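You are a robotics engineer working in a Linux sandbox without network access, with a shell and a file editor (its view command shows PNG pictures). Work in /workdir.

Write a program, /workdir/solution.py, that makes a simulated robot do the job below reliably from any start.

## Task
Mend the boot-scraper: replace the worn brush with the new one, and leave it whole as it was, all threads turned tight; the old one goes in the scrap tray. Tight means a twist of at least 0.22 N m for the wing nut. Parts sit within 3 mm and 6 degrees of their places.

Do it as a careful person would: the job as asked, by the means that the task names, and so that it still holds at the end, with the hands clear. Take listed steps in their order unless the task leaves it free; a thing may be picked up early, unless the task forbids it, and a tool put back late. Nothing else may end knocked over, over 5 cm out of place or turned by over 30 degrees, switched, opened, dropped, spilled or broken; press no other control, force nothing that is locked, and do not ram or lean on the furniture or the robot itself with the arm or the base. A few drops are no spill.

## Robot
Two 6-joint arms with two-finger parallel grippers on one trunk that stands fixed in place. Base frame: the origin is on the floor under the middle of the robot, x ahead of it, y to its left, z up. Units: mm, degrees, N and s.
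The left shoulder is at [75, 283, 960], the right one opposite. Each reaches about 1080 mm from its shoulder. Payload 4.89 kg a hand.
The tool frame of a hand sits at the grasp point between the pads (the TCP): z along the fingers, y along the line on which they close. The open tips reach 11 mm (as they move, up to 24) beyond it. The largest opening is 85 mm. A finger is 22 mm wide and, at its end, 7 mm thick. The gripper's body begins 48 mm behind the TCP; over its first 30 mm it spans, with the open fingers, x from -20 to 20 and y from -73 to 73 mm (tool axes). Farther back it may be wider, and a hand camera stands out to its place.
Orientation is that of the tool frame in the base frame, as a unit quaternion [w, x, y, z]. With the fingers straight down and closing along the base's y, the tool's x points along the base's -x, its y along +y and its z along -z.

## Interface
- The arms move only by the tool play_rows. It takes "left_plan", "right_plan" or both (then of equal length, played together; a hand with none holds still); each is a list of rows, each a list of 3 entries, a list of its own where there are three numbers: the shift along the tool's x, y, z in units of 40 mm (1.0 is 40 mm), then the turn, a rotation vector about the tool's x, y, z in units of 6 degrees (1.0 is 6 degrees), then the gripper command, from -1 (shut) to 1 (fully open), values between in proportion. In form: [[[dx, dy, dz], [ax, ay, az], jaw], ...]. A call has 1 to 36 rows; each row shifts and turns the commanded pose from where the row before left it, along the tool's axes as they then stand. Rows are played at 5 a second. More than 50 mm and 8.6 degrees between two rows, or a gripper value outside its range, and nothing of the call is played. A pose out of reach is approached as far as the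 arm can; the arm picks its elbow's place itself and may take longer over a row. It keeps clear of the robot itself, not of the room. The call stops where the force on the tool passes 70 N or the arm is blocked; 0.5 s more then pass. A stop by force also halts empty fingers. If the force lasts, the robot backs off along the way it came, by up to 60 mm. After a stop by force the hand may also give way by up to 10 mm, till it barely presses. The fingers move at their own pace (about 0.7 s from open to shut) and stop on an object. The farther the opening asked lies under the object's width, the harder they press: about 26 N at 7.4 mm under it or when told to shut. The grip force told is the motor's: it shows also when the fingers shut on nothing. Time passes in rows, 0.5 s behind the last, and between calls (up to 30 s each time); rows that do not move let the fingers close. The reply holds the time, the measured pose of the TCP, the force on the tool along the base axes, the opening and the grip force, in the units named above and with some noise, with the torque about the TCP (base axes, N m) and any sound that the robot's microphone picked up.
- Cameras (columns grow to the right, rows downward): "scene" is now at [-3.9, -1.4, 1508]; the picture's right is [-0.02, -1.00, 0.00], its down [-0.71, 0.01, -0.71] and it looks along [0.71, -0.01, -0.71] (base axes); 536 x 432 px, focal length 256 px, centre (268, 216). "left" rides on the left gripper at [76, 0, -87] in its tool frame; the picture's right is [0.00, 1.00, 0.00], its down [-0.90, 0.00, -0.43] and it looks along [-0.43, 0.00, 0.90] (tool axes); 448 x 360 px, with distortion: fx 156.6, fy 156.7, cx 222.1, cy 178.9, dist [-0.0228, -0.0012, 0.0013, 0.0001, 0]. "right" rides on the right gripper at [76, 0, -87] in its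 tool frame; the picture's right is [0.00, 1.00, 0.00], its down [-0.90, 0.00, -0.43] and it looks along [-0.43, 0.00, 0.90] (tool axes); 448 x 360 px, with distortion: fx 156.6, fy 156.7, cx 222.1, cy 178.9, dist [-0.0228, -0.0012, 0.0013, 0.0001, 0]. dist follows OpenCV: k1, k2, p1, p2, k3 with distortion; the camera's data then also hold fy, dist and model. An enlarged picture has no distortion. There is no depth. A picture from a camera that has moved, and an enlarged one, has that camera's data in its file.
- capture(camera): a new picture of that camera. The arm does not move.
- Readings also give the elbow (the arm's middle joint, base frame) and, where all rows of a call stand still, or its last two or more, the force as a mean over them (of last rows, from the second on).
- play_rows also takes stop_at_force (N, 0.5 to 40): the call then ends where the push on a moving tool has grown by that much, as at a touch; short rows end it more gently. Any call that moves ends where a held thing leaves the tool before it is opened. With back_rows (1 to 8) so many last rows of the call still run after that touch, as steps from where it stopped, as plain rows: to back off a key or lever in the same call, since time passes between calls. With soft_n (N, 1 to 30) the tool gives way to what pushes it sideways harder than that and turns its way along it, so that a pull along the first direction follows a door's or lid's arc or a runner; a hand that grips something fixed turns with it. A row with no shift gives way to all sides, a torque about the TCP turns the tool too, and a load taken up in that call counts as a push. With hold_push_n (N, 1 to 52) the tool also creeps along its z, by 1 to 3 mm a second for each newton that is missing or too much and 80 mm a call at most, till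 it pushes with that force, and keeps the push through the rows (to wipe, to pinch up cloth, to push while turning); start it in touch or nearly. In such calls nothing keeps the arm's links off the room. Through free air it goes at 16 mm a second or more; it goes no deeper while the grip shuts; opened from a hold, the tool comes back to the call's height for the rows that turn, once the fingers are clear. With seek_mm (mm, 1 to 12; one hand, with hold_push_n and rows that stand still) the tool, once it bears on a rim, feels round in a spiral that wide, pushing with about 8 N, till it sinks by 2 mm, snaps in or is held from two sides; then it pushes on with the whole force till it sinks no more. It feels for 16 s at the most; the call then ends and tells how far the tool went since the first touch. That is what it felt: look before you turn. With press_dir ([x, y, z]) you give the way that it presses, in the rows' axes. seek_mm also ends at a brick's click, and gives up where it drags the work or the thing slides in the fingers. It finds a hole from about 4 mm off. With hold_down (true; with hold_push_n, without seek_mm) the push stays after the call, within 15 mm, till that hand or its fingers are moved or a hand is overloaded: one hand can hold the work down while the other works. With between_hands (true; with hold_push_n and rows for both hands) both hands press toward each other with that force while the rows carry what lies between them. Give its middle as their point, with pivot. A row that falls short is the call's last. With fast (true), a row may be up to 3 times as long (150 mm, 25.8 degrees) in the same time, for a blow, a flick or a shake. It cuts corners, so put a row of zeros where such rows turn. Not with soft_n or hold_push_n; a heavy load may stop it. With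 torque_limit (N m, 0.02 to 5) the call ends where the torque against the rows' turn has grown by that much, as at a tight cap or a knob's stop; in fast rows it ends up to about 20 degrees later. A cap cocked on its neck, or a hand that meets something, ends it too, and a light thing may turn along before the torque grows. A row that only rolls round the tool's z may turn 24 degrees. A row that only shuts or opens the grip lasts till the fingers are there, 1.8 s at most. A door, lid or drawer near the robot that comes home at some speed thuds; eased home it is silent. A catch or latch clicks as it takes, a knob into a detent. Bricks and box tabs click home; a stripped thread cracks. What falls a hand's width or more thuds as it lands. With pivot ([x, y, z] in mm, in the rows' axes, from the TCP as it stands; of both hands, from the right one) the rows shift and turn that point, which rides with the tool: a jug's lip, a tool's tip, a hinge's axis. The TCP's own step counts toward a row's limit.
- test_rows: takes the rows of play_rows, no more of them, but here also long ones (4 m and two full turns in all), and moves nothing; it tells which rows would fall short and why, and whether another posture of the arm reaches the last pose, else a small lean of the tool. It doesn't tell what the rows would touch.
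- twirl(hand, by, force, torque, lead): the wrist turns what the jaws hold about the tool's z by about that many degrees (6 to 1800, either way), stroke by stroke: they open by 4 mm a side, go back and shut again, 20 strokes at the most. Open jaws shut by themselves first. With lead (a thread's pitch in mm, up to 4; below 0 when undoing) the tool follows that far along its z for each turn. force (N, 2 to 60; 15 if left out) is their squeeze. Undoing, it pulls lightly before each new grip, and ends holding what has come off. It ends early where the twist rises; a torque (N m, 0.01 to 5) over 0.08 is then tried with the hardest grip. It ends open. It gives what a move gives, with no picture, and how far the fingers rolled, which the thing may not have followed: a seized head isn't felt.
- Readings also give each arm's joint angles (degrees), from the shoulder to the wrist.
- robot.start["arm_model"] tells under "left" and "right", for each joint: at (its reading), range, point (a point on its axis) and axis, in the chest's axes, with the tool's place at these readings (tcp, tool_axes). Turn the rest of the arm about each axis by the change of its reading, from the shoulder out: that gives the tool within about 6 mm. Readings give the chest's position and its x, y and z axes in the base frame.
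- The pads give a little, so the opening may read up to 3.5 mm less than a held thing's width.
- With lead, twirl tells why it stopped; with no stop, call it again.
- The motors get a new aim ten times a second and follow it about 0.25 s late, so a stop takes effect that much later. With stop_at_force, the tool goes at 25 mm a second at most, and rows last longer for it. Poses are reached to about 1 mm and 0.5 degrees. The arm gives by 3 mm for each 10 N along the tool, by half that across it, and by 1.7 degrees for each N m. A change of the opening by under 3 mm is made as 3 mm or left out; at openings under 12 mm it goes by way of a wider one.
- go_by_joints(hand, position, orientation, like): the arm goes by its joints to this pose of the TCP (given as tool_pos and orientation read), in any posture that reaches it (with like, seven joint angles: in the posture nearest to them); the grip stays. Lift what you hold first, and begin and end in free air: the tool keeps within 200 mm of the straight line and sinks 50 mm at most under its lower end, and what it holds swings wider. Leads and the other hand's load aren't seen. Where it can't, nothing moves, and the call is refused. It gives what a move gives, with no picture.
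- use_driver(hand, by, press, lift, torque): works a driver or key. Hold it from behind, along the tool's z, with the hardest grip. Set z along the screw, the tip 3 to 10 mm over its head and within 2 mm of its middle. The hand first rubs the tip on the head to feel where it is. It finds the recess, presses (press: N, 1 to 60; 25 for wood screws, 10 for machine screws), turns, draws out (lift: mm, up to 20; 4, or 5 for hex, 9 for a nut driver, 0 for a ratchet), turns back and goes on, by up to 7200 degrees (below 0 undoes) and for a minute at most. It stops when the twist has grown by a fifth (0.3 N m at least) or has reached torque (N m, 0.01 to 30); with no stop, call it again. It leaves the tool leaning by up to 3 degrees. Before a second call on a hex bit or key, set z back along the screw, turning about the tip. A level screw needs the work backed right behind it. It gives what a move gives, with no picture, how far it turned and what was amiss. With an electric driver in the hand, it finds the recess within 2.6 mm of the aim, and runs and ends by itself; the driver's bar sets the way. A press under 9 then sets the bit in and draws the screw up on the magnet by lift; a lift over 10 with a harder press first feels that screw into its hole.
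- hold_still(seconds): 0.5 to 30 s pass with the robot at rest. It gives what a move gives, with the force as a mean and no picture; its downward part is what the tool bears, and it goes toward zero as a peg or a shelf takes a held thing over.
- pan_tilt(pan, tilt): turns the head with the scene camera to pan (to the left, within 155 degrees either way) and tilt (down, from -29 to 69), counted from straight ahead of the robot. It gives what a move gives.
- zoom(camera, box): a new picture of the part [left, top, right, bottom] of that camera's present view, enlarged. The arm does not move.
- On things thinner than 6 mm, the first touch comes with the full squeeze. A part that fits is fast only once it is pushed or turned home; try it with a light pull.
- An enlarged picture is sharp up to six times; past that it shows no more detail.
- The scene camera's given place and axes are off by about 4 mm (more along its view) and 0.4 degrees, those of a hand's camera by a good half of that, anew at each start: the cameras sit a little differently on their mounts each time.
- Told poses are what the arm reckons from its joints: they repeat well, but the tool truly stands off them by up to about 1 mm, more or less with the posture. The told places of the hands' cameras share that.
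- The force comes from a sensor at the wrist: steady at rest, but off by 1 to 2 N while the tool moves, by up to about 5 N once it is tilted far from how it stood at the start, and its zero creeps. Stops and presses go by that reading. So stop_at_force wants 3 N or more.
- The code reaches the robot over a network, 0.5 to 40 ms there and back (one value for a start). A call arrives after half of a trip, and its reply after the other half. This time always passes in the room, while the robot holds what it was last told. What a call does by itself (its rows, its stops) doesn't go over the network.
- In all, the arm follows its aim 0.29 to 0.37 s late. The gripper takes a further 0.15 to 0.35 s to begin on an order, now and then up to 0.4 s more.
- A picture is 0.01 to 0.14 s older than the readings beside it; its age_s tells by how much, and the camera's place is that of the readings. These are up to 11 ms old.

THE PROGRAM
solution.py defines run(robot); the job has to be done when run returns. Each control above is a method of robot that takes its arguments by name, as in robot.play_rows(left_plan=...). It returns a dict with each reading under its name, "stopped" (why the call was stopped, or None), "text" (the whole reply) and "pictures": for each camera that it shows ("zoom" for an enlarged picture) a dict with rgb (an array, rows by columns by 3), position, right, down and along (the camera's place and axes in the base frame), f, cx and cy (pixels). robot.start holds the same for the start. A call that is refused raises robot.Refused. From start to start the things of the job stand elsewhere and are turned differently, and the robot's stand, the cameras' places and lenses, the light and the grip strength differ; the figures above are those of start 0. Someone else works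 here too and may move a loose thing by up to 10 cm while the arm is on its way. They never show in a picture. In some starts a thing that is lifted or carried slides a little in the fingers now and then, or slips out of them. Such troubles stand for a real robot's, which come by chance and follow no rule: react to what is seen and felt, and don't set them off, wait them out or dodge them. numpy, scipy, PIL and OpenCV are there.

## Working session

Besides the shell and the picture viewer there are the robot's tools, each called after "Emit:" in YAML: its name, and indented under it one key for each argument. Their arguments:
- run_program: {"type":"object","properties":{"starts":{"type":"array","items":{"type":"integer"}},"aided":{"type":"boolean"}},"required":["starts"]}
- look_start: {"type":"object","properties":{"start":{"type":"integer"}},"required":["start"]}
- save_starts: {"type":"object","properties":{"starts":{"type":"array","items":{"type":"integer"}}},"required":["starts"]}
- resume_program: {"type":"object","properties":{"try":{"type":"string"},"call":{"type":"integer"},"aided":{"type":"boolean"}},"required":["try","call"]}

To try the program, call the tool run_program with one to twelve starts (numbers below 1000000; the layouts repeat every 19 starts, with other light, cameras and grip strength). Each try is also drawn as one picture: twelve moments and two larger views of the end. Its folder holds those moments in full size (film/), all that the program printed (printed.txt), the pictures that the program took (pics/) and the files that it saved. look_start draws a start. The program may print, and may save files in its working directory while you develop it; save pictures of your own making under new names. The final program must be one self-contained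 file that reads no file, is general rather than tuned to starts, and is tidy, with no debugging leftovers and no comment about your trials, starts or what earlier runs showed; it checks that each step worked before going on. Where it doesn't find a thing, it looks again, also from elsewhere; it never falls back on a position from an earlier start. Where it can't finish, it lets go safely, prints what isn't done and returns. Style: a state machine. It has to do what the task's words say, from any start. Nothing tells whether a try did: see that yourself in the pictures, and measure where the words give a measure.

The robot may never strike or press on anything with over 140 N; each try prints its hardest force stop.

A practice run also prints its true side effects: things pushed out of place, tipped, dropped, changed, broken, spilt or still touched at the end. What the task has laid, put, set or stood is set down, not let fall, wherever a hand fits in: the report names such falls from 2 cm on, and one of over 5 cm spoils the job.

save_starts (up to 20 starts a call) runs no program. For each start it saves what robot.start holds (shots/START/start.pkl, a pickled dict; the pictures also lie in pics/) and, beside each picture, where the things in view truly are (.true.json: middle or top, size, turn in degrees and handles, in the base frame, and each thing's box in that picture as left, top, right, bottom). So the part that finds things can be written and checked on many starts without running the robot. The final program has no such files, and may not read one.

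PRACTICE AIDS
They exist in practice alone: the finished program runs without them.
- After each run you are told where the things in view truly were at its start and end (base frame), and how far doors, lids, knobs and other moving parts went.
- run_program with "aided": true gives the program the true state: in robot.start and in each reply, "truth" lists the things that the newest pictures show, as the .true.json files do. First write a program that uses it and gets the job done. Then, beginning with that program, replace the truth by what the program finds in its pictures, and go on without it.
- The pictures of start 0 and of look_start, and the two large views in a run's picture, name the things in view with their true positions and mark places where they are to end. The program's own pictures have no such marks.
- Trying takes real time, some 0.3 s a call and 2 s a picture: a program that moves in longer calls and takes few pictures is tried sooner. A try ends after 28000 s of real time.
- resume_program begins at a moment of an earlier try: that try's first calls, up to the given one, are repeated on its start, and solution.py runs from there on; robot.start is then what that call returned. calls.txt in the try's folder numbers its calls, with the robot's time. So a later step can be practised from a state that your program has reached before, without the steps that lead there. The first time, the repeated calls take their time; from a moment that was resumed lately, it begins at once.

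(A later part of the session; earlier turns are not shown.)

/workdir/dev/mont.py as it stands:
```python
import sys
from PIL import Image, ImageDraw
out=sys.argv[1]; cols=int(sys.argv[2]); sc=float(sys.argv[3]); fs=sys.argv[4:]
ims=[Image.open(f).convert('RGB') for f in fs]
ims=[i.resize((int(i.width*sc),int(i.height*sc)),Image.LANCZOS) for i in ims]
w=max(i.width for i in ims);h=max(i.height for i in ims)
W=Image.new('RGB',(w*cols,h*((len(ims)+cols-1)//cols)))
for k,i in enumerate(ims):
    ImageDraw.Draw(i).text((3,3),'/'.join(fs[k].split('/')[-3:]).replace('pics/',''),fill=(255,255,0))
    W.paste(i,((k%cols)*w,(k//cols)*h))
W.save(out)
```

```bash
cd /workdir; cat $(ls -d runs/* | tail -1)/printed.txt | sed 's/ T \[[^,]*, [^,]*,/ Tz/; s/stopped in row/SIR/; s/ \[\] .*//; s/\] \[[^]]*\] F/] F/; s/the force on the tool.*//' | cut -c1-150
```

```text
move t 1.5 p [ 479.8  430.6 1099.9] e [-0.2  0.6 -0.1] F [0.2, -1.0, 0.1] Tz 0.01] w 85.1 0.1 j6 -20.2 
move t 2.9 p [ 479.8 -279.7 1100.9] e [-0.2  0.3  0.9] F [-0.1, 1.4, -0.8] Tz -0.01] w 85.1 0.0 j6 0.7 
move t 6.6 p [784.4 205.3 940.5] e [-0.6  0.3  0.5] F [0.1, -1.0, 0.6] Tz 0.0] w 85.1 0.0 j6 6.2 
move t 10.5 p [784.4 205.4 898.7] e [-0.6  0.4  0.7] F [0.2, -0.5, 0.4] Tz 0.0] w 85.1 0.0 j6 96.2 
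PIC cal left [784.4, 205.4, 898.7] [-0.002, -0.707, 0.707, 0.001] 85.1 [('new brush', [709.0, -288.0, 761.0], 103.0, 0), ('side brush', [785.0, 193.0,
move t 13.5 p [784.3 204.3 898.4] e [-0.7 -0.7  0.4] F [-0.1, -1.1, 0.8] Tz 0.01] w 85.1 0.1 j6 6.4 
PIC cal left [784.3, 204.3, 898.4] [-0.001, 0.0, 1.0, 0.001] 85.1 [('new brush', [709.0, -288.0, 761.0], 103.0, 0), ('side brush', [785.0, 193.0, 805.
move t 16.5 p [784.4 204.3 898.6] e [-0.6 -0.7  0.6] F [-0.2, -1.1, -0.3] Tz 0.01] w 85.1 0.2 j6 -83.5 
PIC cal left [784.4, 204.3, 898.6] [-0.001, 0.706, 0.708, 0.001] 85.1 [('new brush', [709.0, -288.0, 761.0], 103.0, 0), ('side brush', [785.0, 193.0, 
grip t 18.2 p [784.4 204.3 898.6] e [-0.6 -0.7  0.6] F [-0.2, -0.9, -0.1] Tz 0.0] w 32.0 0.0 j6 -83.5 
move t 19.2 p [784.8 204.4 873.2] e [-0.2 -0.6  1.2] F [0.9, -1.4, 0.8] Tz 0.0] w 32.0 0.1 j6 -83.5 
move t 22.1 p [784.4 204.4 863.2] e [-0.6 -0.6  7.2] F [0.2, -1.0, 1.2] Tz 0.02] w 32.0 0.1 j6 -83.5 SIR 12 (left hand): 
still t 23.1 p [784.5 204.4 863.3] e [0.1 0.  0.1] F [0.2, -0.9, 0.7] Tz 0.02] w 32.0 0.0 j6 -83.5 
move t 23.9 p [785.5 205.3 866.2] e [ 0.5  0.3 -0.3] F [-0.1, -1.1, -0.3] Tz -0.01] w 32.0 0.1 j6 -83.6 
grip t 25.1 p [785.1 205.3 866.2] e [ 0.1  0.3 -0.3] F [-1.7, -1.1, 0.4] Tz 0.0] w 16.3 26.3 j6 -83.6 
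play t 27.7 p [784.9 204.2 867. ] e [-0.1 -0.8 -3.1] F [2.0, -3.7, -6.7] Tz -0.02] w 16.3 25.8 j6 96.4 
play t 34.4 p [785.1 204.4 867.9] e [ 0.1  -0.6  -2.75] F [2.0, -3.9, -6.0] Tz -0.05] w 16.3 25.4 j6 96.3 
play t 40.8 p [785.1 204.3 868.9] e [ 0.1 -0.7 -2.3] F [1.4, -4.2, -6.4] Tz -0.05] w 16.3 25.3 j6 96.6 
play t 47.2 p [785.1 204.2 869.6] e [ 0.1  -0.8  -2.15] F [2.3, -3.8, -5.9] Tz -0.03] w 16.3 26.0 j6 96.5 
play t 53.8 p [785.2 204.6 870.5] e [ 0.2 -0.4 -1.8] F [1.9, -3.8, -5.8] Tz -0.04] w 16.3 25.9 j6 96.3 
play t 60.5 p [785.1 204.  871.3] e [ 0.1  -1.   -1.55] F [1.9, -3.6, -5.2] Tz -0.04] w 16.3 25.7 j6 96.7 
play t 67.1 p [784.9 204.5 872.1] e [-0.1 -0.5 -1.3] F [1.1, -3.8, -5.4] Tz -0.05] w 16.3 25.5 j6 96.5 
play t 73.5 p [785.  204.1 872.9] e [ 0.   -0.9  -1.05] F [1.9, -4.0, -5.5] Tz -0.03] w 16.3 25.2 j6 96.6 
play t 79.9 p [785.2 204.8 873.7] e [ 0.2 -0.2 -0.8] F [1.4, -3.9, -6.0] Tz -0.03] w 16.3 25.9 j6 96.5 
play t 86.5 p [784.9 204.3 874.4] e [-0.1  -0.7  -0.65] F [1.5, -3.7, -4.9] Tz -0.04] w 16.3 25.2 j6 96.3 
play t 93.0 p [785.2 204.7 877.9] e [ 0.2 -0.3  2.3] F [0.1, -0.7, -0.8] Tz -0.01] w 16.3 26.0 j6 96.4 
move t 94.2 p [785.4 205.9 890.3] e [0.4 0.9 2.7] F [-0.1, -1.1, -0.2] Tz -0.01] w 16.3 25.9 j6 96.3 
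PIC nut hub held left [785.4, 205.9, 890.3] [0.001, 0.708, -0.707, 0.001] 16.3 [('new brush', [709.0, -288.0, 761.0], 103.0, 0), ('side brush', [785.0
move t 96.0 p [645.5 296.  892.4] e [0.5 1.  2.4] F [0.1, -1.1, -0.5] Tz -0.01] w 16.3 25.7 j6 89.1 
move t 97.2 p [645.9 295.6 777.9] e [0.9 0.6 2.9] F [-0.1, -1.2, 0.4] Tz 0.0] w 16.3 25.5 j6 89.1 
move t 100.0 p [645.4 295.5 768.5] e [0.4 0.5 7.5] F [0.1, -1.2, 0.8] Tz 0.0] w 16.3 26.1 j6 89.1 SIR 12 (left hand): 
grip t 101.2 p [645.4 295.5 768.5] e [0. 0. 0.] F [0.0, -1.5, 0.5] Tz 0.0] w 52.5 0.0 j6 89.1 
move t 102.0 p [645.2 295.8 808.3] e [-0.2  0.3 -0.2] F [0.3, -0.6, 0.3] Tz -0.01] w 52.5 0.0 j6 89.1 
PIC nut table left [645.2, 295.8, 808.3] [0.0, 0.708, -0.707, 0.001] 52.5 [('new brush', [709.0, -288.0, 761.0], 103.0, 0), ('side brush', [785.0, 194
move t 103.3 p [645.1 294.9 899.4] e [ 0.1 -0.1 -0.6] F [-0.5, -1.2, 0.1] Tz -0.02] w 52.5 0.0 j6 89.2 
move t 106.1 p [710.3 254.4 899.9] e [-74.7  49.4  -0.1] F [-0.2, -1.3, 0.9] Tz 0.0] w 85.1 0.1 j6 175.3  ['left hand out of reach, approached as far 
PIC block on stud left [710.3, 254.4, 899.9] [-0.001, 0.998, -0.066, 0.002] 85.1 [('new brush', [709.0, -288.0, 761.0], 103.0, 0), ('side brush', [785
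move t 107.5 p [710.4 254.4 828.3] e [-74.6  49.4   0.3] F [-0.7, -1.5, 0.4] Tz 0.01] w 72.3 0.1 j6 175.2 
grip t 109.3 p [710.3 254.4 828.3] e [-74.7  49.4   0.3] F [-0.5, -1.1, 0.6] Tz 0.02] w 0.0 20.9 j6 175.2 
move t 111.8 p [709.9 254.5 913.7] e [-75.1  49.5  -0.3] F [-0.9, -1.3, 0.3] Tz -0.01] w 0.0 21.2 j6 175.2 
PIC block held left [709.9, 254.5, 913.7] [-0.001, 0.998, -0.066, 0.002] 0.0 [('new brush', [709.0, -288.0, 761.0], 103.0, 0), ('side brush', [785.0, 
move t 113.2 p [722.4 394.  914.3] e [ 77.4 194.    0.3] F [0.1, -1.8, 0.5] Tz 0.0] w 0.0 20.1 j6 163.0 
move t 114.4 p [723.  393.2 805.8] e [ 78.  193.2  -0.2] F [0.0, -1.3, 0.8] Tz 0.02] w 0.0 21.2 j6 163.1 
move t 117.8 p [723.  393.3 791.9] e [ 78.  193.3  -0.1] F [0.0, -1.1, 0.4] Tz 0.01] w 0.0 20.7 j6 163.1 
grip t 119.7 p [723.  393.3 791.9] e [ 78.  193.3  -0.1] F [-0.1, -1.4, 0.4] Tz 0.01] w 75.2 0.0 j6 163.1 
move t 120.7 p [723.2 393.6 851.6] e [ 78.2 193.6  -0.4] F [-0.2, -1.1, -0.3] Tz -0.01] w 75.2 0.0 j6 163.1 
PIC block table left [723.2, 393.6, 851.6] [-0.001, 0.998, -0.066, 0.002] 75.2 [('new brush', [709.0, -288.0, 761.0], 103.0, 0), ('side brush', [785.0
move t 121.7 p [722.8 393.4 909.9] e [ 77.8 193.4  -0.1] F [-0.4, -1.1, 0.0] Tz 0.0] w 75.2 0.1 j6 163.1 
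move t 122.7 p [721.5 377.3 908.7] e [-63.5 172.3   8.7] F [-0.2, -0.9, -0.2] Tz -0.01] w 75.2 0.1 j6 175.4  ['left hand out of reach, approached as f
PIC stud left [721.5, 377.3, 908.7] [0.003, 1.0, 0.03, 0.002] 75.2 [('new brush', [709.0, -288.0, 761.0], 103.0, 0), ('side brush', [785.0, 194.0, 805
move t 123.6 p [735.1 369.4 917.9] e [ 255.1  -60.6 -182.1] F [-0.5, -1.3, 0.0] Tz -0.01] w 75.2 0.0 j6 175.6  ['left hand out of reach, approached as
move t 126.6 p [784.4  -4.4 940. ] e [-0.6  0.6 -0. ] F [-1.1, -0.3, -0.2] Tz 0.01] w 85.1 0.0 j6 20.6 
move t 129.6 p [785.4  -4.6 897.8] e [ 0.4  0.4 -0.2] F [0.1, 0.3, -0.7] Tz 0.0] w 85.1 0.1 j6 -69.6 
PIC cal right [785.4, -4.6, 897.8] [0.002, 0.708, -0.706, -0.001] 85.1 [('new brush', [709.0, -288.0, 761.0], 103.0, 0), ('side brush', [785.0, 194.0,
move t 132.6 p [785.3  -4.6 898. ] e [ 0.3  0.4 -0. ] F [0.2, 0.7, -0.3] Tz 0.01] w 85.1 0.0 j6 20.6 
PIC cal right [785.3, -4.6, 898.0] [-0.002, 0.0, 1.0, 0.001] 85.1 [('new brush', [709.0, -288.0, 761.0], 103.0, 0), ('side brush', [785.0, 194.0, 805.
move t 135.7 p [785.1  -4.6 897.9] e [ 0.1  0.4 -0.1] F [-0.3, -0.4, -0.7] Tz 0.01] w 85.1 0.0 j6 110.5 
PIC cal right [785.1, -4.6, 897.9] [-0.002, 0.707, 0.707, 0.001] 85.1 [('new brush', [709.0, -288.0, 761.0], 103.0, 0), ('side brush', [785.0, 194.0, 
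grip t 137.1 p [785.1  -4.6 898. ] e [ 0.1  0.4 -0. ] F [-0.1, -0.2, -0.9] Tz 0.0] w 31.7 0.1 j6 110.5 
move t 138.1 p [785.4  -4.6 872.6] e [0.4 0.4 0.6] F [-0.2, 0.1, 0.1] Tz 0.0] w 31.7 0.1 j6 110.5 
move t 141.2 p [785.3  -4.5 863.3] e [0.3 0.5 7.3] F [-1.2, 0.8, 0.4] Tz 0.0] w 31.7 0.1 j6 110.5 SIR 13 (right hand): 
still t 142.2 p [785.4  -4.5 863.3] e [0.1 0.  0. ] F [-1.2, 0.6, 0.1] Tz 0.01] w 31.7 0.1 j6 110.5 
move t 143.1 p [784.4  -5.7 866.2] e [-0.6 -0.7 -0.3] F [-0.3, 0.8, -0.3] Tz 0.0] w 31.7 0.1 j6 110.4 
grip t 144.3 p [784.7  -5.7 866.3] e [-0.3 -0.7 -0.2] F [0.7, 1.1, -0.2] Tz 0.01] w 16.3 25.5 j6 110.4 
play t 146.9 p [784.7  -4.3 866.8] e [-0.31  0.72 -3.3 ] F [2.2, 3.6, -5.5] Tz -0.03] w 16.3 25.9 j6 -69.7 
play t 153.3 p [784.7  -4.3 867.7] e [-0.31  0.72 -2.95] F [0.9, 3.3, -4.7] Tz -0.03] w 16.3 25.7 j6 -69.8 
play t 159.8 p [784.8  -4.3 868.7] e [-0.21  0.72 -2.5 ] F [1.6, 4.4, -5.6] Tz -0.05] w 16.3 26.0 j6 -69.6 
play t 166.0 p [784.8  -4.  869.2] e [-0.21  1.02 -2.55] F [1.5, 2.9, -6.4] Tz -0.04] w 16.3 25.7 j6 -69.7 
play t 172.4 p [784.7  -4.6 870.2] e [-0.31  0.42 -2.1 ] F [1.1, 3.2, -4.9] Tz -0.03] w 16.3 25.6 j6 -69.8 
play t 178.6 p [784.7  -4.3 870.6] e [-0.31  0.73 -2.25] F [0.5, 3.0, -5.0] Tz -0.05] w 16.3 26.3 j6 -69.7 
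play t 185.2 p [784.6  -4.6 872. ] e [-0.41  0.43 -1.4 ] F [2.1, 3.9, -6.1] Tz -0.04] w 16.3 26.3 j6 -69.6 
play t 191.7 p [784.7  -4.2 872.5] e [-0.31  0.83 -1.45] F [1.8, 4.4, -5.3] Tz -0.02] w 16.3 25.6 j6 -69.7 
play t 197.9 p [784.6  -4.7 873.2] e [-0.41  0.33 -1.3 ] F [1.8, 3.4, -6.4] Tz -0.04] w 16.3 26.2 j6 -69.5 
play t 204.7 p [784.8  -4.6 873.9] e [-0.21  0.44 -1.15] F [0.7, 4.2, -3.6] Tz -0.03] w 16.3 25.4 j6 -69.7 
play t 211.1 p [784.9  -5.5 878.3] e [-0.11 -0.46  2.7 ] F [-1.0, 1.3, -1.1] Tz -0.02] w 16.3 25.7 j6 -69.4 
move t 212.3 p [784.8  -5.5 890.4] e [-0.21 -0.46  2.8 ] F [-0.1, 0.4, -0.9] Tz -0.01] w 16.3 25.8 j6 -69.3 
PIC nut hub held right [784.8, -5.5, 890.4] [0.001, -0.706, 0.708, 0.0] 16.3 [('new brush', [709.0, -288.0, 761.0], 103.0, 0), ('side brush', [785.0, 
move t 213.8 p [644.3 -26.1 892.6] e [-0.7 -1.1  2.6] F [0.3, 0.2, -0.9] Tz -0.01] w 16.3 25.6 j6 -66.8 
move t 215.0 p [645.2 -25.8 777.6] e [ 0.2 -0.8  2.6] F [-0.3, 0.5, -0.9] Tz 0.02] w 16.3 26.1 j6 -66.9 
move t 218.1 p [645.7 -25.5 768.2] e [ 0.7 -0.5  7.2] F [0.5, 1.0, -0.9] Tz 0.0] w 16.3 26.1 j6 -66.9 SIR 13 (right hand): 
grip t 219.5 p [645.7 -25.5 768.3] e [0.  0.  0.1] F [0.4, 0.9, -1.2] Tz 0.01] w 52.5 0.0 j6 -66.9 
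move t 220.3 p [644.4 -26.1 808.3] e [-1.3 -0.6  0.1] F [-0.2, 0.3, -0.6] Tz -0.01] w 52.5 0.1 j6 -66.8 
PIC nut table right [644.4, -26.1, 808.3] [0.001, -0.707, 0.708, 0.001] 52.5 [('new brush', [709.0, -288.0, 761.0], 103.0, 0), ('side brush', [785.0, 
move t 221.6 p [644.3 -25.1 899.7] e [-0.7 -0.1 -0.3] F [-0.2, 0.2, -0.3] Tz -0.02] w 52.5 0.0 j6 -66.8 
move t 223.0 p [783.7  -5.4 899.8] e [-1.3 -0.4 -0.2] F [-0.5, 0.7, 0.1] Tz 0.0] w 85.1 0.0 j6 -69.8 
PIC block on stud right [783.7, -5.4, 899.8] [0.001, 0.709, -0.705, 0.001] 85.1 [('new brush', [709.0, -288.0, 761.0], 103.0, 0), ('side brush', [785.
move t 224.4 p [784.1  -4.8 828. ] e [-0.9  0.2 -0. ] F [-0.6, 1.1, -1.1] Tz 0.02] w 72.3 0.1 j6 -69.7 
grip t 226.4 p [784.1  -4.9 828.2] e [-0.9  0.1  0.2] F [-0.7, 1.2, -0.3] Tz 0.04] w 54.1 25.8 j6 -69.7 
move t 228.9 p [784.   -5.2 913.9] e [-1.  -0.2 -0.1] F [0.0, 0.3, -1.4] Tz -0.01] w 54.1 25.7 j6 -69.7 
PIC block held right [784.0, -5.2, 913.9] [0.001, 0.709, -0.705, 0.001] 54.1 [('new brush', [709.0, -288.0, 761.0], 103.0, 0), ('side brush', [785.0, 
move t 230.3 p [643.6  70.  913.2] e [-1.4 -0.  -0.8] F [-1.0, -0.4, -1.9] Tz 0.0] w 54.1 25.4 j6 -60.4 
move t 231.5 p [643.8  70.1 805.8] e [-1.2  0.1 -0.2] F [-0.1, 1.0, -1.7] Tz 0.0] w 54.1 26.0 j6 -60.4 
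move t 234.2 p [644.4  69.8 798.1] e [-0.6 -0.2  6.1] F [-0.2, 0.4, -0.6] Tz 0.01] w 54.1 25.9 j6 -60.4 SIR 11 (right hand): 
grip t 235.5 p [644.4  69.8 798.1] e [0. 0. 0.] F [-0.6, 0.4, -0.3] Tz 0.02] w 75.5 0.1 j6 -60.4 
move t 236.5 p [644.2  69.9 858.1] e [-0.2  0.1  0. ] F [-0.6, 0.9, -0.3] Tz -0.01] w 75.5 0.1 j6 -60.4 
PIC block table right [644.2, 69.9, 858.1] [0.0, 0.709, -0.705, 0.001] 75.5 [('new brush', [709.0, -288.0, 761.0], 103.0, 0), ('side brush', [785.0, 1
move t 237.5 p [644.5  70.2 909.6] e [-0.5  0.2 -0.4] F [0.1, 0.5, -0.1] Tz -0.01] w 75.5 0.1 j6 -60.4 
move t 240.6 p [784.3  -5.8 900. ] e [-0.7 -0.8  0. ] F [-0.4, 0.6, -1.1] Tz 0.0] w 75.5 0.0 j6 20.6 
PIC stud right [784.3, -5.8, 900.0] [-0.003, 0.001, 1.0, 0.0] 75.5 [('new brush', [709.0, -288.0, 761.0], 103.0, 0), ('side brush', [785.0, 193.0, 805
move t 243.6 p [ 478.6 -279.3 1099.6] e [-1.4  0.7 -0.4] F [-0.2, 0.4, -0.4] Tz -0.01] w 75.5 0.1 j6 0.9 
move t 247.0 p [414.9 683.  714.4] e [-370.1  583.  -185.6] F [-0.3, -1.6, 0.8] Tz 0.02] w 85.1 0.1 j6 38.5 
PIC worn left [414.9, 683.0, 714.4] [-0.001, 0.725, -0.689, 0.004] 85.1 [('new brush', [709.0, -288.0, 761.0], 103.0, 0), ('side brush', [785.0, 193.0
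move t 248.2 p [415.2 682.1 625. ] e [-369.8  582.1 -185. ] F [-0.1, -0.7, 0.5] Tz 0.0] w 70.1 0.0 j6 38.6 
move t 250.4 p [415.4 682.5 590.1] e [-369.6  582.5 -184.9] F [-0.3, -1.3, 0.4] Tz 0.01] w 70.1 0.0 j6 38.6 
grip t 252.4 p [415.3 682.4 590.1] e [-369.7  582.4 -184.9] F [-0.2, -1.2, 0.5] Tz 0.01] w 0.0 17.7 j6 38.6 
PIC worn held left [415.3, 682.4, 590.1] [0.001, 0.725, -0.689, 0.004] 0.0 [('new brush', [709.0, -288.0, 761.0], 103.0, 0), ('side brush', [785.0, 19
move t 255.3 p [414.8 682.4 693.8] e [-370.2  582.4 -186.2] F [-0.2, -1.4, 0.1] Tz 0.0] w 0.0 18.0 j6 38.5 
PIC worn held up left [414.8, 682.4, 693.8] [0.001, 0.725, -0.689, 0.004] 0.0 [('new brush', [709.0, -288.0, 761.0], 103.0, 0), ('side brush', [785.0,
move t 258.5 p [410.4 382.2 695.3] e [-394.6  -17.8 -184.7] F [0.0, -0.7, 0.5] Tz 0.01] w 0.0 18.1 j6 166.3 
PIC over tray left [410.4, 382.2, 695.3] [0.003, 1.0, 0.024, 0.002] 0.0 [('new brush', [709.0, -288.0, 761.0], 103.0, 0), ('side brush', [785.0, 193.0
move t 259.7 p [410.7 381.5 596.3] e [-394.3  -18.5 -183.7] F [-0.2, -1.2, 0.5] Tz 0.01] w 0.0 18.7 j6 166.4 
move t 264.3 p [410.7 381.3 575.9] e [-394.3  -18.7 -184.1] F [-0.7, -1.2, 0.7] Tz 0.01] w 0.0 18.3 j6 166.5 
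grip t 266.0 p [410.7 381.3 575.9] e [-394.3  -18.7 -184.1] F [-0.5, -1.2, 0.6] Tz 0.01] w 68.8 0.0 j6 166.5 
move t 267.4 p [409.6 381.3 705.8] e [-395.4  -18.7 -184.2] F [-0.3, -1.0, 0.2] Tz -0.02] w 68.8 0.1 j6 166.4 
PIC in tray left [409.6, 381.3, 705.8] [0.003, 1.0, 0.024, 0.003] 68.8 [('new brush', [709.0, -288.0, 761.0], 103.0, 0), ('side brush', [785.0, 193.0,
move t 270.0 p [735.4 370.3 918. ] e [ 255.4  -59.7 -182. ] F [-0.4, -1.0, 0.0] Tz 0.0] w 85.1 0.0 j6 175.5 
move t 273.8 p [784.1 129.1 890. ] e [-0.9  0.1 -0. ] F [-0.1, 0.6, -1.5] Tz -0.01] w 85.1 0.0 j6 119.0 
PIC stud bare right [784.1, 129.1, 890.0] [0.0, 0.709, 0.705, 0.0] 85.1 [('new brush', [709.0, -288.0, 761.0], 103.0, 0), ('side brush', [785.0, 193.0
PIC bare right [784.1, 129.1, 890.0] [0.0, 0.709, 0.705, 0.0] 85.1 [('new brush', [709.0, -288.0, 761.0], 103.0, 0), ('side brush', [785.0, 193.0, 805
move t 279.1 p [784.4  70.8 890.6] e [-0.6 -0.2  0.6] F [0.0, 0.7, -0.3] Tz -0.01] w 85.1 0.0 j6 -64.7 
PIC stud bare right [784.4, 70.8, 890.6] [0.0, 0.707, -0.707, 0.0] 85.1 [('new brush', [709.0, -288.0, 761.0], 103.0, 0), ('side brush', [785.0, 193.0
PIC bare right [784.4, 70.8, 890.6] [0.0, 0.707, -0.707, 0.0] 85.1 [('new brush', [709.0, -288.0, 761.0], 103.0, 0), ('side brush', [785.0, 193.0, 805
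move t 283.9 p [ 708.3 -289.1  900.9] e [-0.7 -1.1  0.9] F [-0.7, 0.3, -0.8] Tz -0.01] w 85.1 0.0 j6 76.8 
PIC new right [708.3, -289.1, 900.9] [-0.002, 0.623, 0.783, -0.001] 85.1 [('new brush', [709.0, -288.0, 761.0], 103.0, 0), ('side brush', [785.0, 193.
move t 285.9 p [ 708.3 -288.1  763.7] e [-0.7 -0.1  0.7] F [-0.6, 1.0, 0.0] Tz 0.02] w 85.1 0.1 j6 76.7 
grip t 288.0 p [ 708.3 -288.1  763.5] e [-0.7 -0.1  0.5] F [-1.6, 0.0, 1.1] Tz 0.03] w 54.1 25.5 j6 76.7 
move t 289.2 p [ 707.9 -288.2  880.2] e [-1.1 -0.2  0.2] F [0.6, 0.4, -2.8] Tz -0.01] w 54.1 25.4 j6 76.7 
PIC new held right [707.9, -288.2, 880.2] [0.0, 0.622, 0.783, -0.001] 54.1 [('new brush', [708.0, -288.0, 878.0], 103.0, 0), ('side brush', [785.0, 19
move t 291.8 p [784.2 100.7 878.6] e [-0.8  0.7  0.6] F [-0.2, 0.4, -2.7] Tz 0.0] w 54.1 25.9 j6 117.2 
PIC new held over right [784.2, 100.7, 878.6] [0.001, 0.708, 0.707, -0.002] 54.1 [('new brush', [784.0, 101.0, 876.0], 89.0, 0), ('side brush', [785.0
PIC near hole right [784.2, 100.7, 878.6] [0.001, 0.708, 0.707, -0.002] 54.1 [('new brush', [784.0, 101.0, 876.0], 89.0, 0), ('side brush', [785.0, 19
move t 294.5 p [785.2 100.2 860.6] e [0.2 0.2 2.6] F [-1.2, -1.0, 0.3] Tz 0.01] w 54.1 25.5 j6 117.0 
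PIC near hole right [785.2, 100.2, 860.6] [-0.001, 0.708, 0.706, 0.002] 54.1 [('new brush', [785.0, 100.0, 858.0], 90.0, 2), ('side brush', [785.0, 19
move t 295.8 p [785.   99.3 853.5] e [ 0.  -0.7 83.5] F [0.2, 1.0, -0.8] Tz 0.02] w 54.1 25.3 j6 117.2 SIR 4 (right hand): 
grip t 297.2 p [785.   99.3 853.4] e [ 0.   0.  -0.1] F [-0.9, 1.2, 0.0] Tz 0.01] w 68.5 0.1 j6 117.2 
move t 298.6 p [784.3  99.2 962.1] e [ -0.7  -0.1 -21.4] F [-0.2, 0.7, -1.4] Tz -0.01] w 68.5 0.0 j6 117.2  ['right hand out of reach, approached as f
PIC new in right [784.3, 99.2, 962.1] [0.0, 0.709, 0.705, 0.003] 68.5 [('new brush', [785.0, 98.0, 851.0], 90.0, 7), ('side brush', [785.0, 193.0, 805
move t 302.2 p [ 480.5 -281.  1079. ] e [  0.5  -1.  -21. ] F [0.4, 0.7, -0.4] Tz -0.01] w 85.1 0.0 j6 0.3 
move t 305.0 p [420.2 579.1 714.3] e [-364.8  374.1 -185.7] F [0.5, -1.6, 0.6] Tz 0.01] w 85.1 0.0 j6 138.7 
PIC stud left [420.2, 579.1, 714.3] [0.004, 1.0, 0.024, 0.004] 85.1 [('new brush', [785.0, 98.0, 851.0], 90.0, 7), ('side brush', [785.0, 193.0, 805.0
move t 308.0 p [555.1 593.8 728.6] e [ -89.9  393.8 -181.4] F [-22.4, 6.8, 12.1] Tz 0.15] w 78.7 0.2 j6 58.7 
move t 309.0 p [556.7 594.1 726.9] e [-88.3 394.1 -71.1] F [-20.2, -3.1, 15.9] Tz -0.07] w 78.4 0.0 j6 57.7 SIR 3 (left hand): 
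grip t 312.0 p [561.  594.7 721.8] e [ 4.3  0.6 -5.1] F [0.0, -1.0, 0.4] Tz 0.01] w 0.0 19.9 j6 58.7  ['stops so far: 1, the hardest at 71 N'] 3.4
move t 315.1 p [655.1 201.4 906.3] e [10.1  1.4 -7.7] F [-0.4, -1.1, -0.4] Tz 0.01] w 0.0 20.2 j6 101.2  ['stops so far: 1, the hardest at 71 N'] 3.5
move t 316.5 p [795.5 206.7 903. ] e [ 10.5   1.7 -11. ] F [-0.8, -1.6, 0.9] Tz -0.01] w 0.0 19.1 j6 99.2  ['stops so far: 1, the hardest at 71 N'] 1.
PIC block held over left [795.5, 206.7, 903.0] [-0.01, 0.725, -0.688, 0.012] 0.0 [('new brush', [785.0, 98.0, 851.0], 90.0, 7), ('side brush', [785.0,
move t 319.1 p [795.7 207.  885.8] e [10.7  2.  -8.2] F [-1.1, -1.4, 5.4] Tz -0.01] w 0.0 19.5 j6 99.2  ['stops so far: 1, the hardest at 71 N'] 2.8
move t 320.3 p [795.6 207.6 883.1] e [10.6  2.6 61.1] F [-0.6, -2.2, 3.8] Tz 0.0] w 0.0 20.0 j6 99.2 SIR 3 (left hand): 
grip t 321.9 p [795.5 206.7 881.3] e [-0.1 -0.9 -1.8] F [-0.1, -1.0, 0.6] Tz 0.02] w 72.3 0.1 j6 99.2  ['stops so far: 1, the hardest at 71 N'] 3.0
move t 322.9 p [784.7 204.9 896.1] e [-0.3 -0.1 -1.9] F [-0.3, -1.4, 0.2] Tz -0.01] w 72.3 0.1 j6 99.4  ['stops so far: 1, the hardest at 71 N'] 1.1
PIC block back left [784.7, 204.9, 896.1] [-0.011, 0.725, -0.688, 0.012] 72.3 [('new brush', [785.0, 98.0, 851.0], 91.0, 7), ('side brush', [785.0, 19
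move t 325.9 p [645.3 294.7 898.8] e [ 0.3 -0.3 -1.2] F [-0.1, -1.2, 0.6] Tz 0.0] w 60.5 0.1 j6 -1.2  ['stops so far: 1, the hardest at 71 N'] 2.7
move t 327.3 p [644.7 293.9 798.2] e [-0.3 -1.1 -1.8] F [-0.2, -1.2, 0.9] Tz -0.01] w 60.5 0.2 j6 -1.0  ['stops so far: 1, the hardest at 71 N'] 1.2
PIC nut table left [644.7, 293.9, 798.2] [-0.003, 0.0, 1.0, -0.004] 60.5 [('new brush', [785.0, 98.0, 851.0], 91.0, 7), ('side brush', [785.0, 193.0, 
move t 328.5 p [644.5 293.8 763.2] e [-0.5 -1.2 -1.8] F [0.1, -1.3, 1.0] Tz 0.02] w 60.5 0.1 j6 -0.9  ['stops so far: 1, the hardest at 71 N'] 0.9
grip t 329.9 p [644.6 293.8 763.4] e [-0.4 -1.2 -1.6] F [-0.2, -0.7, 1.1] Tz 0.0] w 39.7 25.7 j6 -0.9  ['stops so far: 1, the hardest at 71 N'] 1.6
move t 331.3 p [645.2 294.9 888.7] e [ 0.2 -0.1 -1.3] F [0.0, -0.7, 0.1] Tz -0.02] w 39.7 25.7 j6 -1.0  ['stops so far: 1, the hardest at 71 N'] 2.1
PIC nut held left [645.2, 294.9, 888.7] [-0.003, 0.0, 1.0, -0.004] 39.7 [('new brush', [785.0, 98.0, 851.0], 91.0, 7), ('side brush', [785.0, 193.0, 8
move t 334.4 p [783.2 203.7 879.1] e [-1.8 -1.3 -0.9] F [-6.6, 0.3, 2.5] Tz -0.05] w 39.7 25.5 j6 96.1  ['stops so far: 1, the hardest at 71 N'] 4.8
PIC nut held over left [783.2, 203.7, 879.1] [-0.004, -0.706, 0.708, -0.002] 39.7 [('new brush', [813.0, 81.0, 851.0], 78.0, 7), ('side brush', [831.0
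move t 335.4 p [783.2 203.6 879. ] e [-1.8 -1.4 13. ] F [-5.5, 0.9, 2.5] Tz -0.03] w 39.7 26.0 j6 96.1 SIR 3 (left hand): 
play t 336.9 p [785.1 203.9 876.9] e [ 1.9  0.3 -1.8] F [-0.6, -1.1, 0.2] Tz 0.02] w 39.7 26.1 j6 5.9  ['stops so far: 1, the hardest at 71 N'] 2.9
play t 338.2 p [785.  204.  881.9] e [-0.12  0.06  0.  ] F [-0.1, -1.2, 0.5] Tz -0.02] w 39.7 25.7 j6 6.0  ['stops so far: 1, the hardest at 71 N'] 1.
play t 342.8 p [784.7 204.5 878.2] e [-0.41  0.59 -0.15] F [0.1, -1.0, 0.6] Tz 0.01] w 0.0 19.0 j6 -83.9  ['stops so far: 1, the hardest at 71 N'] 6.8
play t 348.3 p [785.  204.7 877.4] e [-0.1   0.79 -0.4 ] F [-0.6, -1.6, -0.3] Tz 0.0] w 0.0 19.4 j6 -84.1  ['stops so far: 1, the hardest at 71 N'] 8.
play t 353.9 p [784.7 204.  876.6] e [-0.4   0.1  -0.65] F [-0.6, -1.5, 0.9] Tz 0.0] w 0.0 20.4 j6 -84.0  ['stops so far: 1, the hardest at 71 N'] 8.1
play t 360.2 p [785.4 204.3 875.7] e [ 0.3  0.4 -1. ] F [-0.6, -1.5, 0.4] Tz 0.0] w 0.0 20.2 j6 -84.2  ['stops so far: 1, the hardest at 71 N'] 8.1
play t 366.4 p [785.  204.2 875.1] e [-0.1   0.31 -1.05] F [-0.2, -0.9, 0.7] Tz 0.0] w 0.0 21.3 j6 -83.9  ['stops so far: 1, the hardest at 71 N'] 7.6
play t 372.5 p [784.8 203.8 874.3] e [-0.29 -0.09 -1.3 ] F [-0.7, -1.2, 0.3] Tz 0.0] w 0.0 21.0 j6 -84.0  ['stops so far: 1, the hardest at 71 N'] 8.6
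play t 378.6 p [784.7 204.3 873.6] e [-0.39  0.41 -1.45] F [-0.4, -1.3, 0.4] Tz 0.01] w 0.0 16.7 j6 -83.9  ['stops so far: 1, the hardest at 71 N'] 8.
play t 384.6 p [784.9 204.2 872.8] e [-0.19  0.32 -1.7 ] F [-0.6, -1.7, 0.3] Tz -0.01] w 0.0 21.4 j6 -83.9  ['stops so far: 1, the hardest at 71 N'] 9
play t 390.1 p [784.6 203.9 871.8] e [-0.49  0.02 -2.15] F [-0.7, -1.3, 0.4] Tz 0.01] w 0.0 21.2 j6 -84.2  ['stops so far: 1, the hardest at 71 N'] 8.
play t 394.1 p [785.1 204.2 871.7] e [ 0.01  0.32 -2.25] F [-0.6, -1.9, 0.4] Tz -0.01] w 0.0 19.9 j6 96.1  ['stops so far: 1, the hardest at 71 N'] 6.
play t 402.0 p [784.8 204.  871.7] e [-0.29  0.13 -1.7 ] F [-0.6, -1.6, 0.0] Tz 0.0] w 0.0 19.4 j6 -83.9  ['stops so far: 1, the hardest at 71 N'] 7.7
still t 403.4 p [784.8 203.9 871.7] e [-0.29  0.03 -1.7 ] F [-0.6, -1.3, 0.3] Tz 0.0] w 0.0 19.4 j6 -83.9  ['stops so far: 1, the hardest at 71 N'] 1.
grip t 405.0 p [783.5 204.1 870.7] e [-1.59  0.23 -2.7 ] F [-4.4, -1.1, -0.6] Tz -0.02] w 52.8 0.1 j6 -83.9  ['stops so far: 1, the hardest at 71 N'] 
move t 405.8 p [784.8 205.3 897.8] e [-0.2  0.3 -2.2] F [-0.5, -1.4, 0.0] Tz 0.0] w 52.5 0.1 j6 -84.0  ['stops so far: 1, the hardest at 71 N'] 1.6
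PIC nut done left [784.8, 205.3, 897.8] [0.001, 0.708, 0.706, -0.003] 52.5 [('new brush', [818.0, 82.0, 851.0], 77.0, 7), ('side brush', [839.0, 176.0
move t 408.9 p [ 478.5  428.3 1098.3] e [-1.5 -1.7 -1.7] F [-0.5, -1.1, 0.6] Tz -0.01] w 52.5 0.0 j6 -19.6  ['stops so far: 1, the hardest at 71 N'] 2
move t 411.9 p [782.9  -4.8 877.5] e [ -2.1   0.2 -22.5] F [-2.1, -0.2, 1.5] Tz 0.03] w 85.6 0.0 j6 20.2  ['stops so far: 1, the hardest at 71 N'] 2.8
PIC stud right [782.9, -4.8, 877.5] [-0.003, -0.003, 1.0, -0.002] 85.6 [('new brush', [818.0, 82.0, 851.0], 77.0, 7), ('side brush', [839.0, 176.0, 80
move t 415.1 p [642.2  69.6 887.4] e [ -2.8  -0.4 -22.6] F [-0.4, 0.2, -0.6] Tz -0.01] w 85.1 0.1 j6 -60.7  ['stops so far: 1, the hardest at 71 N'] 3
move t 416.9 p [641.7  68.8 774.8] e [ -3.3  -1.2 -23.2] F [-0.7, 0.3, -0.4] Tz 0.01] w 85.1 0.1 j6 -60.6  ['stops so far: 1, the hardest at 71 N'] 1.
grip t 418.7 p [642.   69.  775.6] e [ -3.   -1.  -22.4] F [-0.2, 1.9, 0.8] Tz 0.02] w 60.0 24.3 j6 -60.6  ['stops so far: 1, the hardest at 71 N'] 3.
move t 419.9 p [642.3  68.5 891.2] e [ -2.7  -1.5 -22.8] F [-0.4, 0.9, -2.4] Tz 0.0] w 60.0 23.9 j6 -60.6  ['stops so far: 1, the hardest at 71 N'] 2.
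move t 422.0 p [781.9  -5.  891.2] e [ -3.1   0.  -22.8] F [-5.8, 0.5, -1.2] Tz -0.01] w 57.3 24.8 j6 -69.8  ['stops so far: 1, the hardest at 71 N'] 
PIC block held over right [781.9, -5.0, 891.2] [0.004, 0.71, -0.705, -0.003] 57.3 [('new brush', [838.0, 73.0, 851.0], 84.0, 8), ('side brush', [846.0
move t 423.7 p [781.5  -5.1 884.2] e [-3.5 -0.1 -9.8] F [-5.8, 0.6, 1.1] Tz 0.02] w 57.3 24.4 j6 -69.8 SIR 6 (right hand): 
move t 424.8 p [781.5  -5.1 884.2] e [-3.5 -0.1 62.2] F [-5.8, 0.4, 0.6] Tz 0.0] w 57.3 24.2 j6 -69.8 SIR 3 (right hand): 
grip t 426.8 p [781.2  -5.1 884. ] e [-0.3  0.  -0.2] F [-1.0, 0.9, -0.9] Tz -0.01] w 72.0 0.5 j6 -69.8  ['stops so far: 1, the hardest at 71 N'] 4.5
move t 427.6 p [786.3  -5.  897.3] e [ 1.3  0.  -0.7] F [-1.1, 1.4, -0.8] Tz -0.02] w 72.0 0.0 j6 -69.9  ['stops so far: 1, the hardest at 71 N'] 1.6
PIC block back right [786.3, -5.0, 897.3] [0.002, 0.71, -0.704, -0.001] 72.0 [('new brush', [837.0, 73.0, 851.0], 85.0, 7), ('side brush', [846.0, 169
move t 430.7 p [646.4 -24.7 899. ] e [ 1.4  0.3 -1. ] F [0.3, 0.5, -0.6] Tz -0.02] w 60.0 0.0 j6 23.2  ['heard: thud, thud, thud', 'stops so far: 1, t
move t 431.9 p [646.4 -25.  798.5] e [ 1.4 -0.  -1.5] F [0.1, 1.2, -0.6] Tz 0.0] w 60.0 0.0 j6 23.1  ['stops so far: 1, the hardest at 71 N'] 1.5
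PIC nut table right [646.4, -25.0, 798.5] [0.003, 0.0, 1.0, 0.0] 60.0 [('new brush', [837.0, 73.0, 851.0], 85.0, 7), ('side brush', [846.0, 169.0, 805
move t 433.1 p [646.6 -24.7 763.6] e [ 1.6  0.3 -1.4] F [0.3, 1.0, -0.5] Tz 0.01] w 60.0 0.0 j6 23.1  ['stops so far: 1, the hardest at 71 N'] 1.1
grip t 435.2 p [646.7 -24.7 763.6] e [ 1.7  0.3 -1.4] F [0.0, 0.6, -0.5] Tz 0.0] w 40.0 25.9 j6 23.1  ['stops so far: 1, the hardest at 71 N'] 2.4
move t 436.6 p [646.  -25.1 889.7] e [ 1.  -0.1 -0.3] F [0.3, 0.9, -0.7] Tz -0.01] w 40.0 25.8 j6 23.1  ['stops so far: 1, the hardest at 71 N'] 1.9
PIC nut held right [646.0, -25.1, 889.7] [0.003, 0.0, 1.0, 0.0] 40.0 [('new brush', [837.0, 73.0, 851.0], 85.0, 7), ('side brush', [846.0, 169.0, 805.
move t 439.8 p [782.4  -6.1 881.1] e [-2.6 -1.1  1.1] F [-13.9, -3.9, 3.9] Tz -0.11] w 40.0 25.7 j6 -69.3  ['stops so far: 1, the hardest at 71 N'] 4.
PIC nut held over right [782.4, -6.1, 881.1] [-0.001, -0.707, 0.708, 0.0] 40.0 [('new brush', [838.0, 73.0, 851.0], 85.0, 7), ('side brush', [846.0, 1
move t 441.1 p [782.4  -5.9 881.2] e [-2.6 -0.9 15.2] F [-2.0, 2.0, -0.2] Tz 0.01] w 40.0 26.0 j6 -69.5 SIR 4 (right hand): 
play t 442.6 p [783.   -6.  875.1] e [ 0.6 -0.1 -5.8] F [-0.7, 0.5, -0.7] Tz 0.0] w 40.0 26.1 j6 20.7  ['stops so far: 1, the hardest at 71 N'] 3.8
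play t 443.8 p [783.   -5.8 880.4] e [-0.01  0.19  0.3 ] F [0.3, 0.3, -0.8] Tz -0.03] w 40.0 25.8 j6 20.6  ['stops so far: 1, the hardest at 71 N'] 1.
play t 448.7 p [782.9  -5.9 876.6] e [-0.1   0.1   0.05] F [0.4, 0.3, 0.5] Tz -0.01] w 0.0 19.3 j6 110.8  ['stops so far: 1, the hardest at 71 N'] 6.2
play t 454.6 p [782.8  -6.3 875.7] e [-0.2 -0.3 -0.3] F [-0.3, 0.4, -0.1] Tz 0.0] w 0.0 20.6 j6 110.5  ['stops so far: 1, the hardest at 71 N'] 7.5
play t 460.9 p [783.1  -5.8 874.8] e [ 0.1   0.2  -0.65] F [0.6, 0.7, -0.4] Tz 0.0] w 0.0 20.6 j6 110.5  ['stops so far: 1, the hardest at 71 N'] 6.7
play t 467.1 p [782.7  -6.1 874. ] e [-0.3 -0.1 -0.9] F [-0.3, 0.2, -0.1] Tz -0.01] w 0.0 17.6 j6 110.9  ['stops so far: 1, the hardest at 71 N'] 7.3
play t 473.3 p [782.9  -5.6 873.3] e [-0.1   0.4  -1.05] F [0.5, 0.8, -0.3] Tz 0.0] w 0.0 19.1 j6 110.6  ['stops so far: 1, the hardest at 71 N'] 6.9
play t 479.3 p [783.   -6.  873.4] e [ 0.   0.  -0.4] F [0.0, 0.8, -0.3] Tz -0.01] w 0.0 20.4 j6 110.7  ['stops so far: 1, the hardest at 71 N'] 7.5
play t 485.5 p [782.8  -6.2 872.3] e [-0.2  -0.2  -0.95] F [0.1, 0.3, -0.5] Tz 0.01] w 0.0 21.0 j6 110.5  ['stops so far: 1, the hardest at 71 N'] 7.1
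play t 492.1 p [782.9  -6.  871.3] e [-0.1  0.  -1.4] F [-0.3, 1.1, -0.1] Tz -0.02] w 0.0 20.6 j6 110.7  ['stops so far: 1, the hardest at 71 N'] 7.3
play t 498.3 p [783.5  -5.9 870.4] e [ 0.51  0.11 -1.75] F [-0.5, 0.8, 0.8] Tz -0.01] w 0.0 20.8 j6 110.6  ['stops so far: 1, the hardest at 71 N'] 6.
play t 502.7 p [783.   -6.  870.1] e [ 0.01  0.01 -2.05] F [-1.0, 0.4, 0.3] Tz -0.01] w 0.0 21.1 j6 -69.3  ['stops so far: 1, the hardest at 71 N'] 4.
play t 510.5 p [782.6  -5.7 869.9] e [-0.39  0.31 -1.7 ] F [-0.4, 1.2, -0.5] Tz 0.0] w 0.0 21.2 j6 110.7  ['stops so far: 1, the hardest at 71 N'] 7.2
still t 511.9 p [782.6  -5.7 869.9] e [-0.39  0.31 -1.7 ] F [-0.3, 1.5, -0.5] Tz 0.0] w 0.0 21.3 j6 110.6  ['stops so far: 1, the hardest at 71 N'] 1.
grip t 513.4 p [782.6  -5.7 869.9] e [-0.39  0.31 -1.7 ] F [-0.7, 1.5, -0.2] Tz 0.0] w 52.5 0.1 j6 110.6  ['stops so far: 1, the hardest at 71 N'] 1.3
move t 514.2 p [785.1  -5.2 898.5] e [ 0.1 -0.2 -1.5] F [0.0, 0.6, -0.5] Tz 0.0] w 52.5 0.0 j6 110.7  ['stops so far: 1, the hardest at 71 N'] 0.6
PIC nut done right [785.1, -5.2, 898.5] [0.001, 0.708, 0.706, -0.002] 52.5 [('new brush', [826.0, 101.0, 853.0], 81.0, 10), ('side brush', [845.0, 196
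move t 517.2 p [ 480.2 -280.1 1098.9] e [ 0.2 -0.1 -1.1] F [0.0, 0.2, -0.5] Tz 0.01] w 52.5 0.1 j6 0.8  ['stops so far: 1, the hardest at 71 N'] 2.2
```

```bash
cd /workdir; grep PIC runs/011_start0/printed.txt | cut -d'[' -f1 > /tmp/tags; ls runs/011_start0/pics/*.png | grep -v 000_ | tail -n +2 | paste - /tmp/tags | sed 's/runs.011_start0.pics.//' | tr '\n' ';'; cd runs/011_start0/pics; F=($(ls *.png | grep -v 000_)); python3 ../../../dev/mont.py /workdir/pics/m.png 4 1 ${F[0]} ${F[1]} ${F[2]} ${F[13]} ${F[14]} ${F[15]} ${F[16]} ${F[17]} ${F[18]} ${F[24]} ${F[26]} ${F[27]} ${F[28]} ${F[29]} ${F[31]} ${F[43]}
```

```text
007_zoom.png	PIC cal left ;009_zoom.png	PIC cal left ;012_zoom.png	PIC cal left ;043_zoom.png	PIC nut hub held left ;050_zoom.png	PIC nut table left ;054_zoom.png	PIC block on stud left ;059_zoom.png	PIC block held left ;066_zoom.png	PIC block table left ;069_zoom.png	PIC stud left ;074_zoom.png	PIC cal right ;076_zoom.png	PIC cal right ;079_zoom.png	PIC cal right ;104_zoom.png	PIC nut hub held right ;111_zoom.png	PIC nut table right ;114_zoom.png	PIC block on stud right ;118_zoom.png	PIC block held right ;125_zoom.png	PIC block table right ;128_zoom.png	PIC stud right ;132_left.png	PIC worn left ;136_left.png	PIC worn held left ;138_left.png	PIC worn held up left ;141_left.png	PIC over tray left ;146_left.png	PIC in tray left ;150_zoom.png	PIC stud bare right ;151_right.png	PIC bare right ;153_zoom.png	PIC stud bare right ;154_right.png	PIC bare right ;156_right.png	PIC new right ;161_right.png	PIC new held right ;163_right.png	PIC new held over right ;164_zoom.png	PIC near hole right ;166_zoom.png	PIC near hole right ;170_right.png	PIC new in right ;174_zoom.png	PIC stud left ;180_zoom.png	PIC block held over left ;186_zoom.png	PIC block back left ;189_zoom.png	PIC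 nut table left ;193_zoom.png	PIC nut held left ;195_zoom.png	PIC nut held over left ;216_zoom.png	PIC nut done left ;220_zoom.png	PIC stud right ;226_zoom.png	PIC block held over right ;231_zoom.png	PIC block back right ;234_zoom.png	PIC nut table right ;239_zoom.png	PIC nut held right ;241_zoom.png	PIC nut held over right ;262_zoom.png	PIC nut done right ;264_zoom.png	;
```

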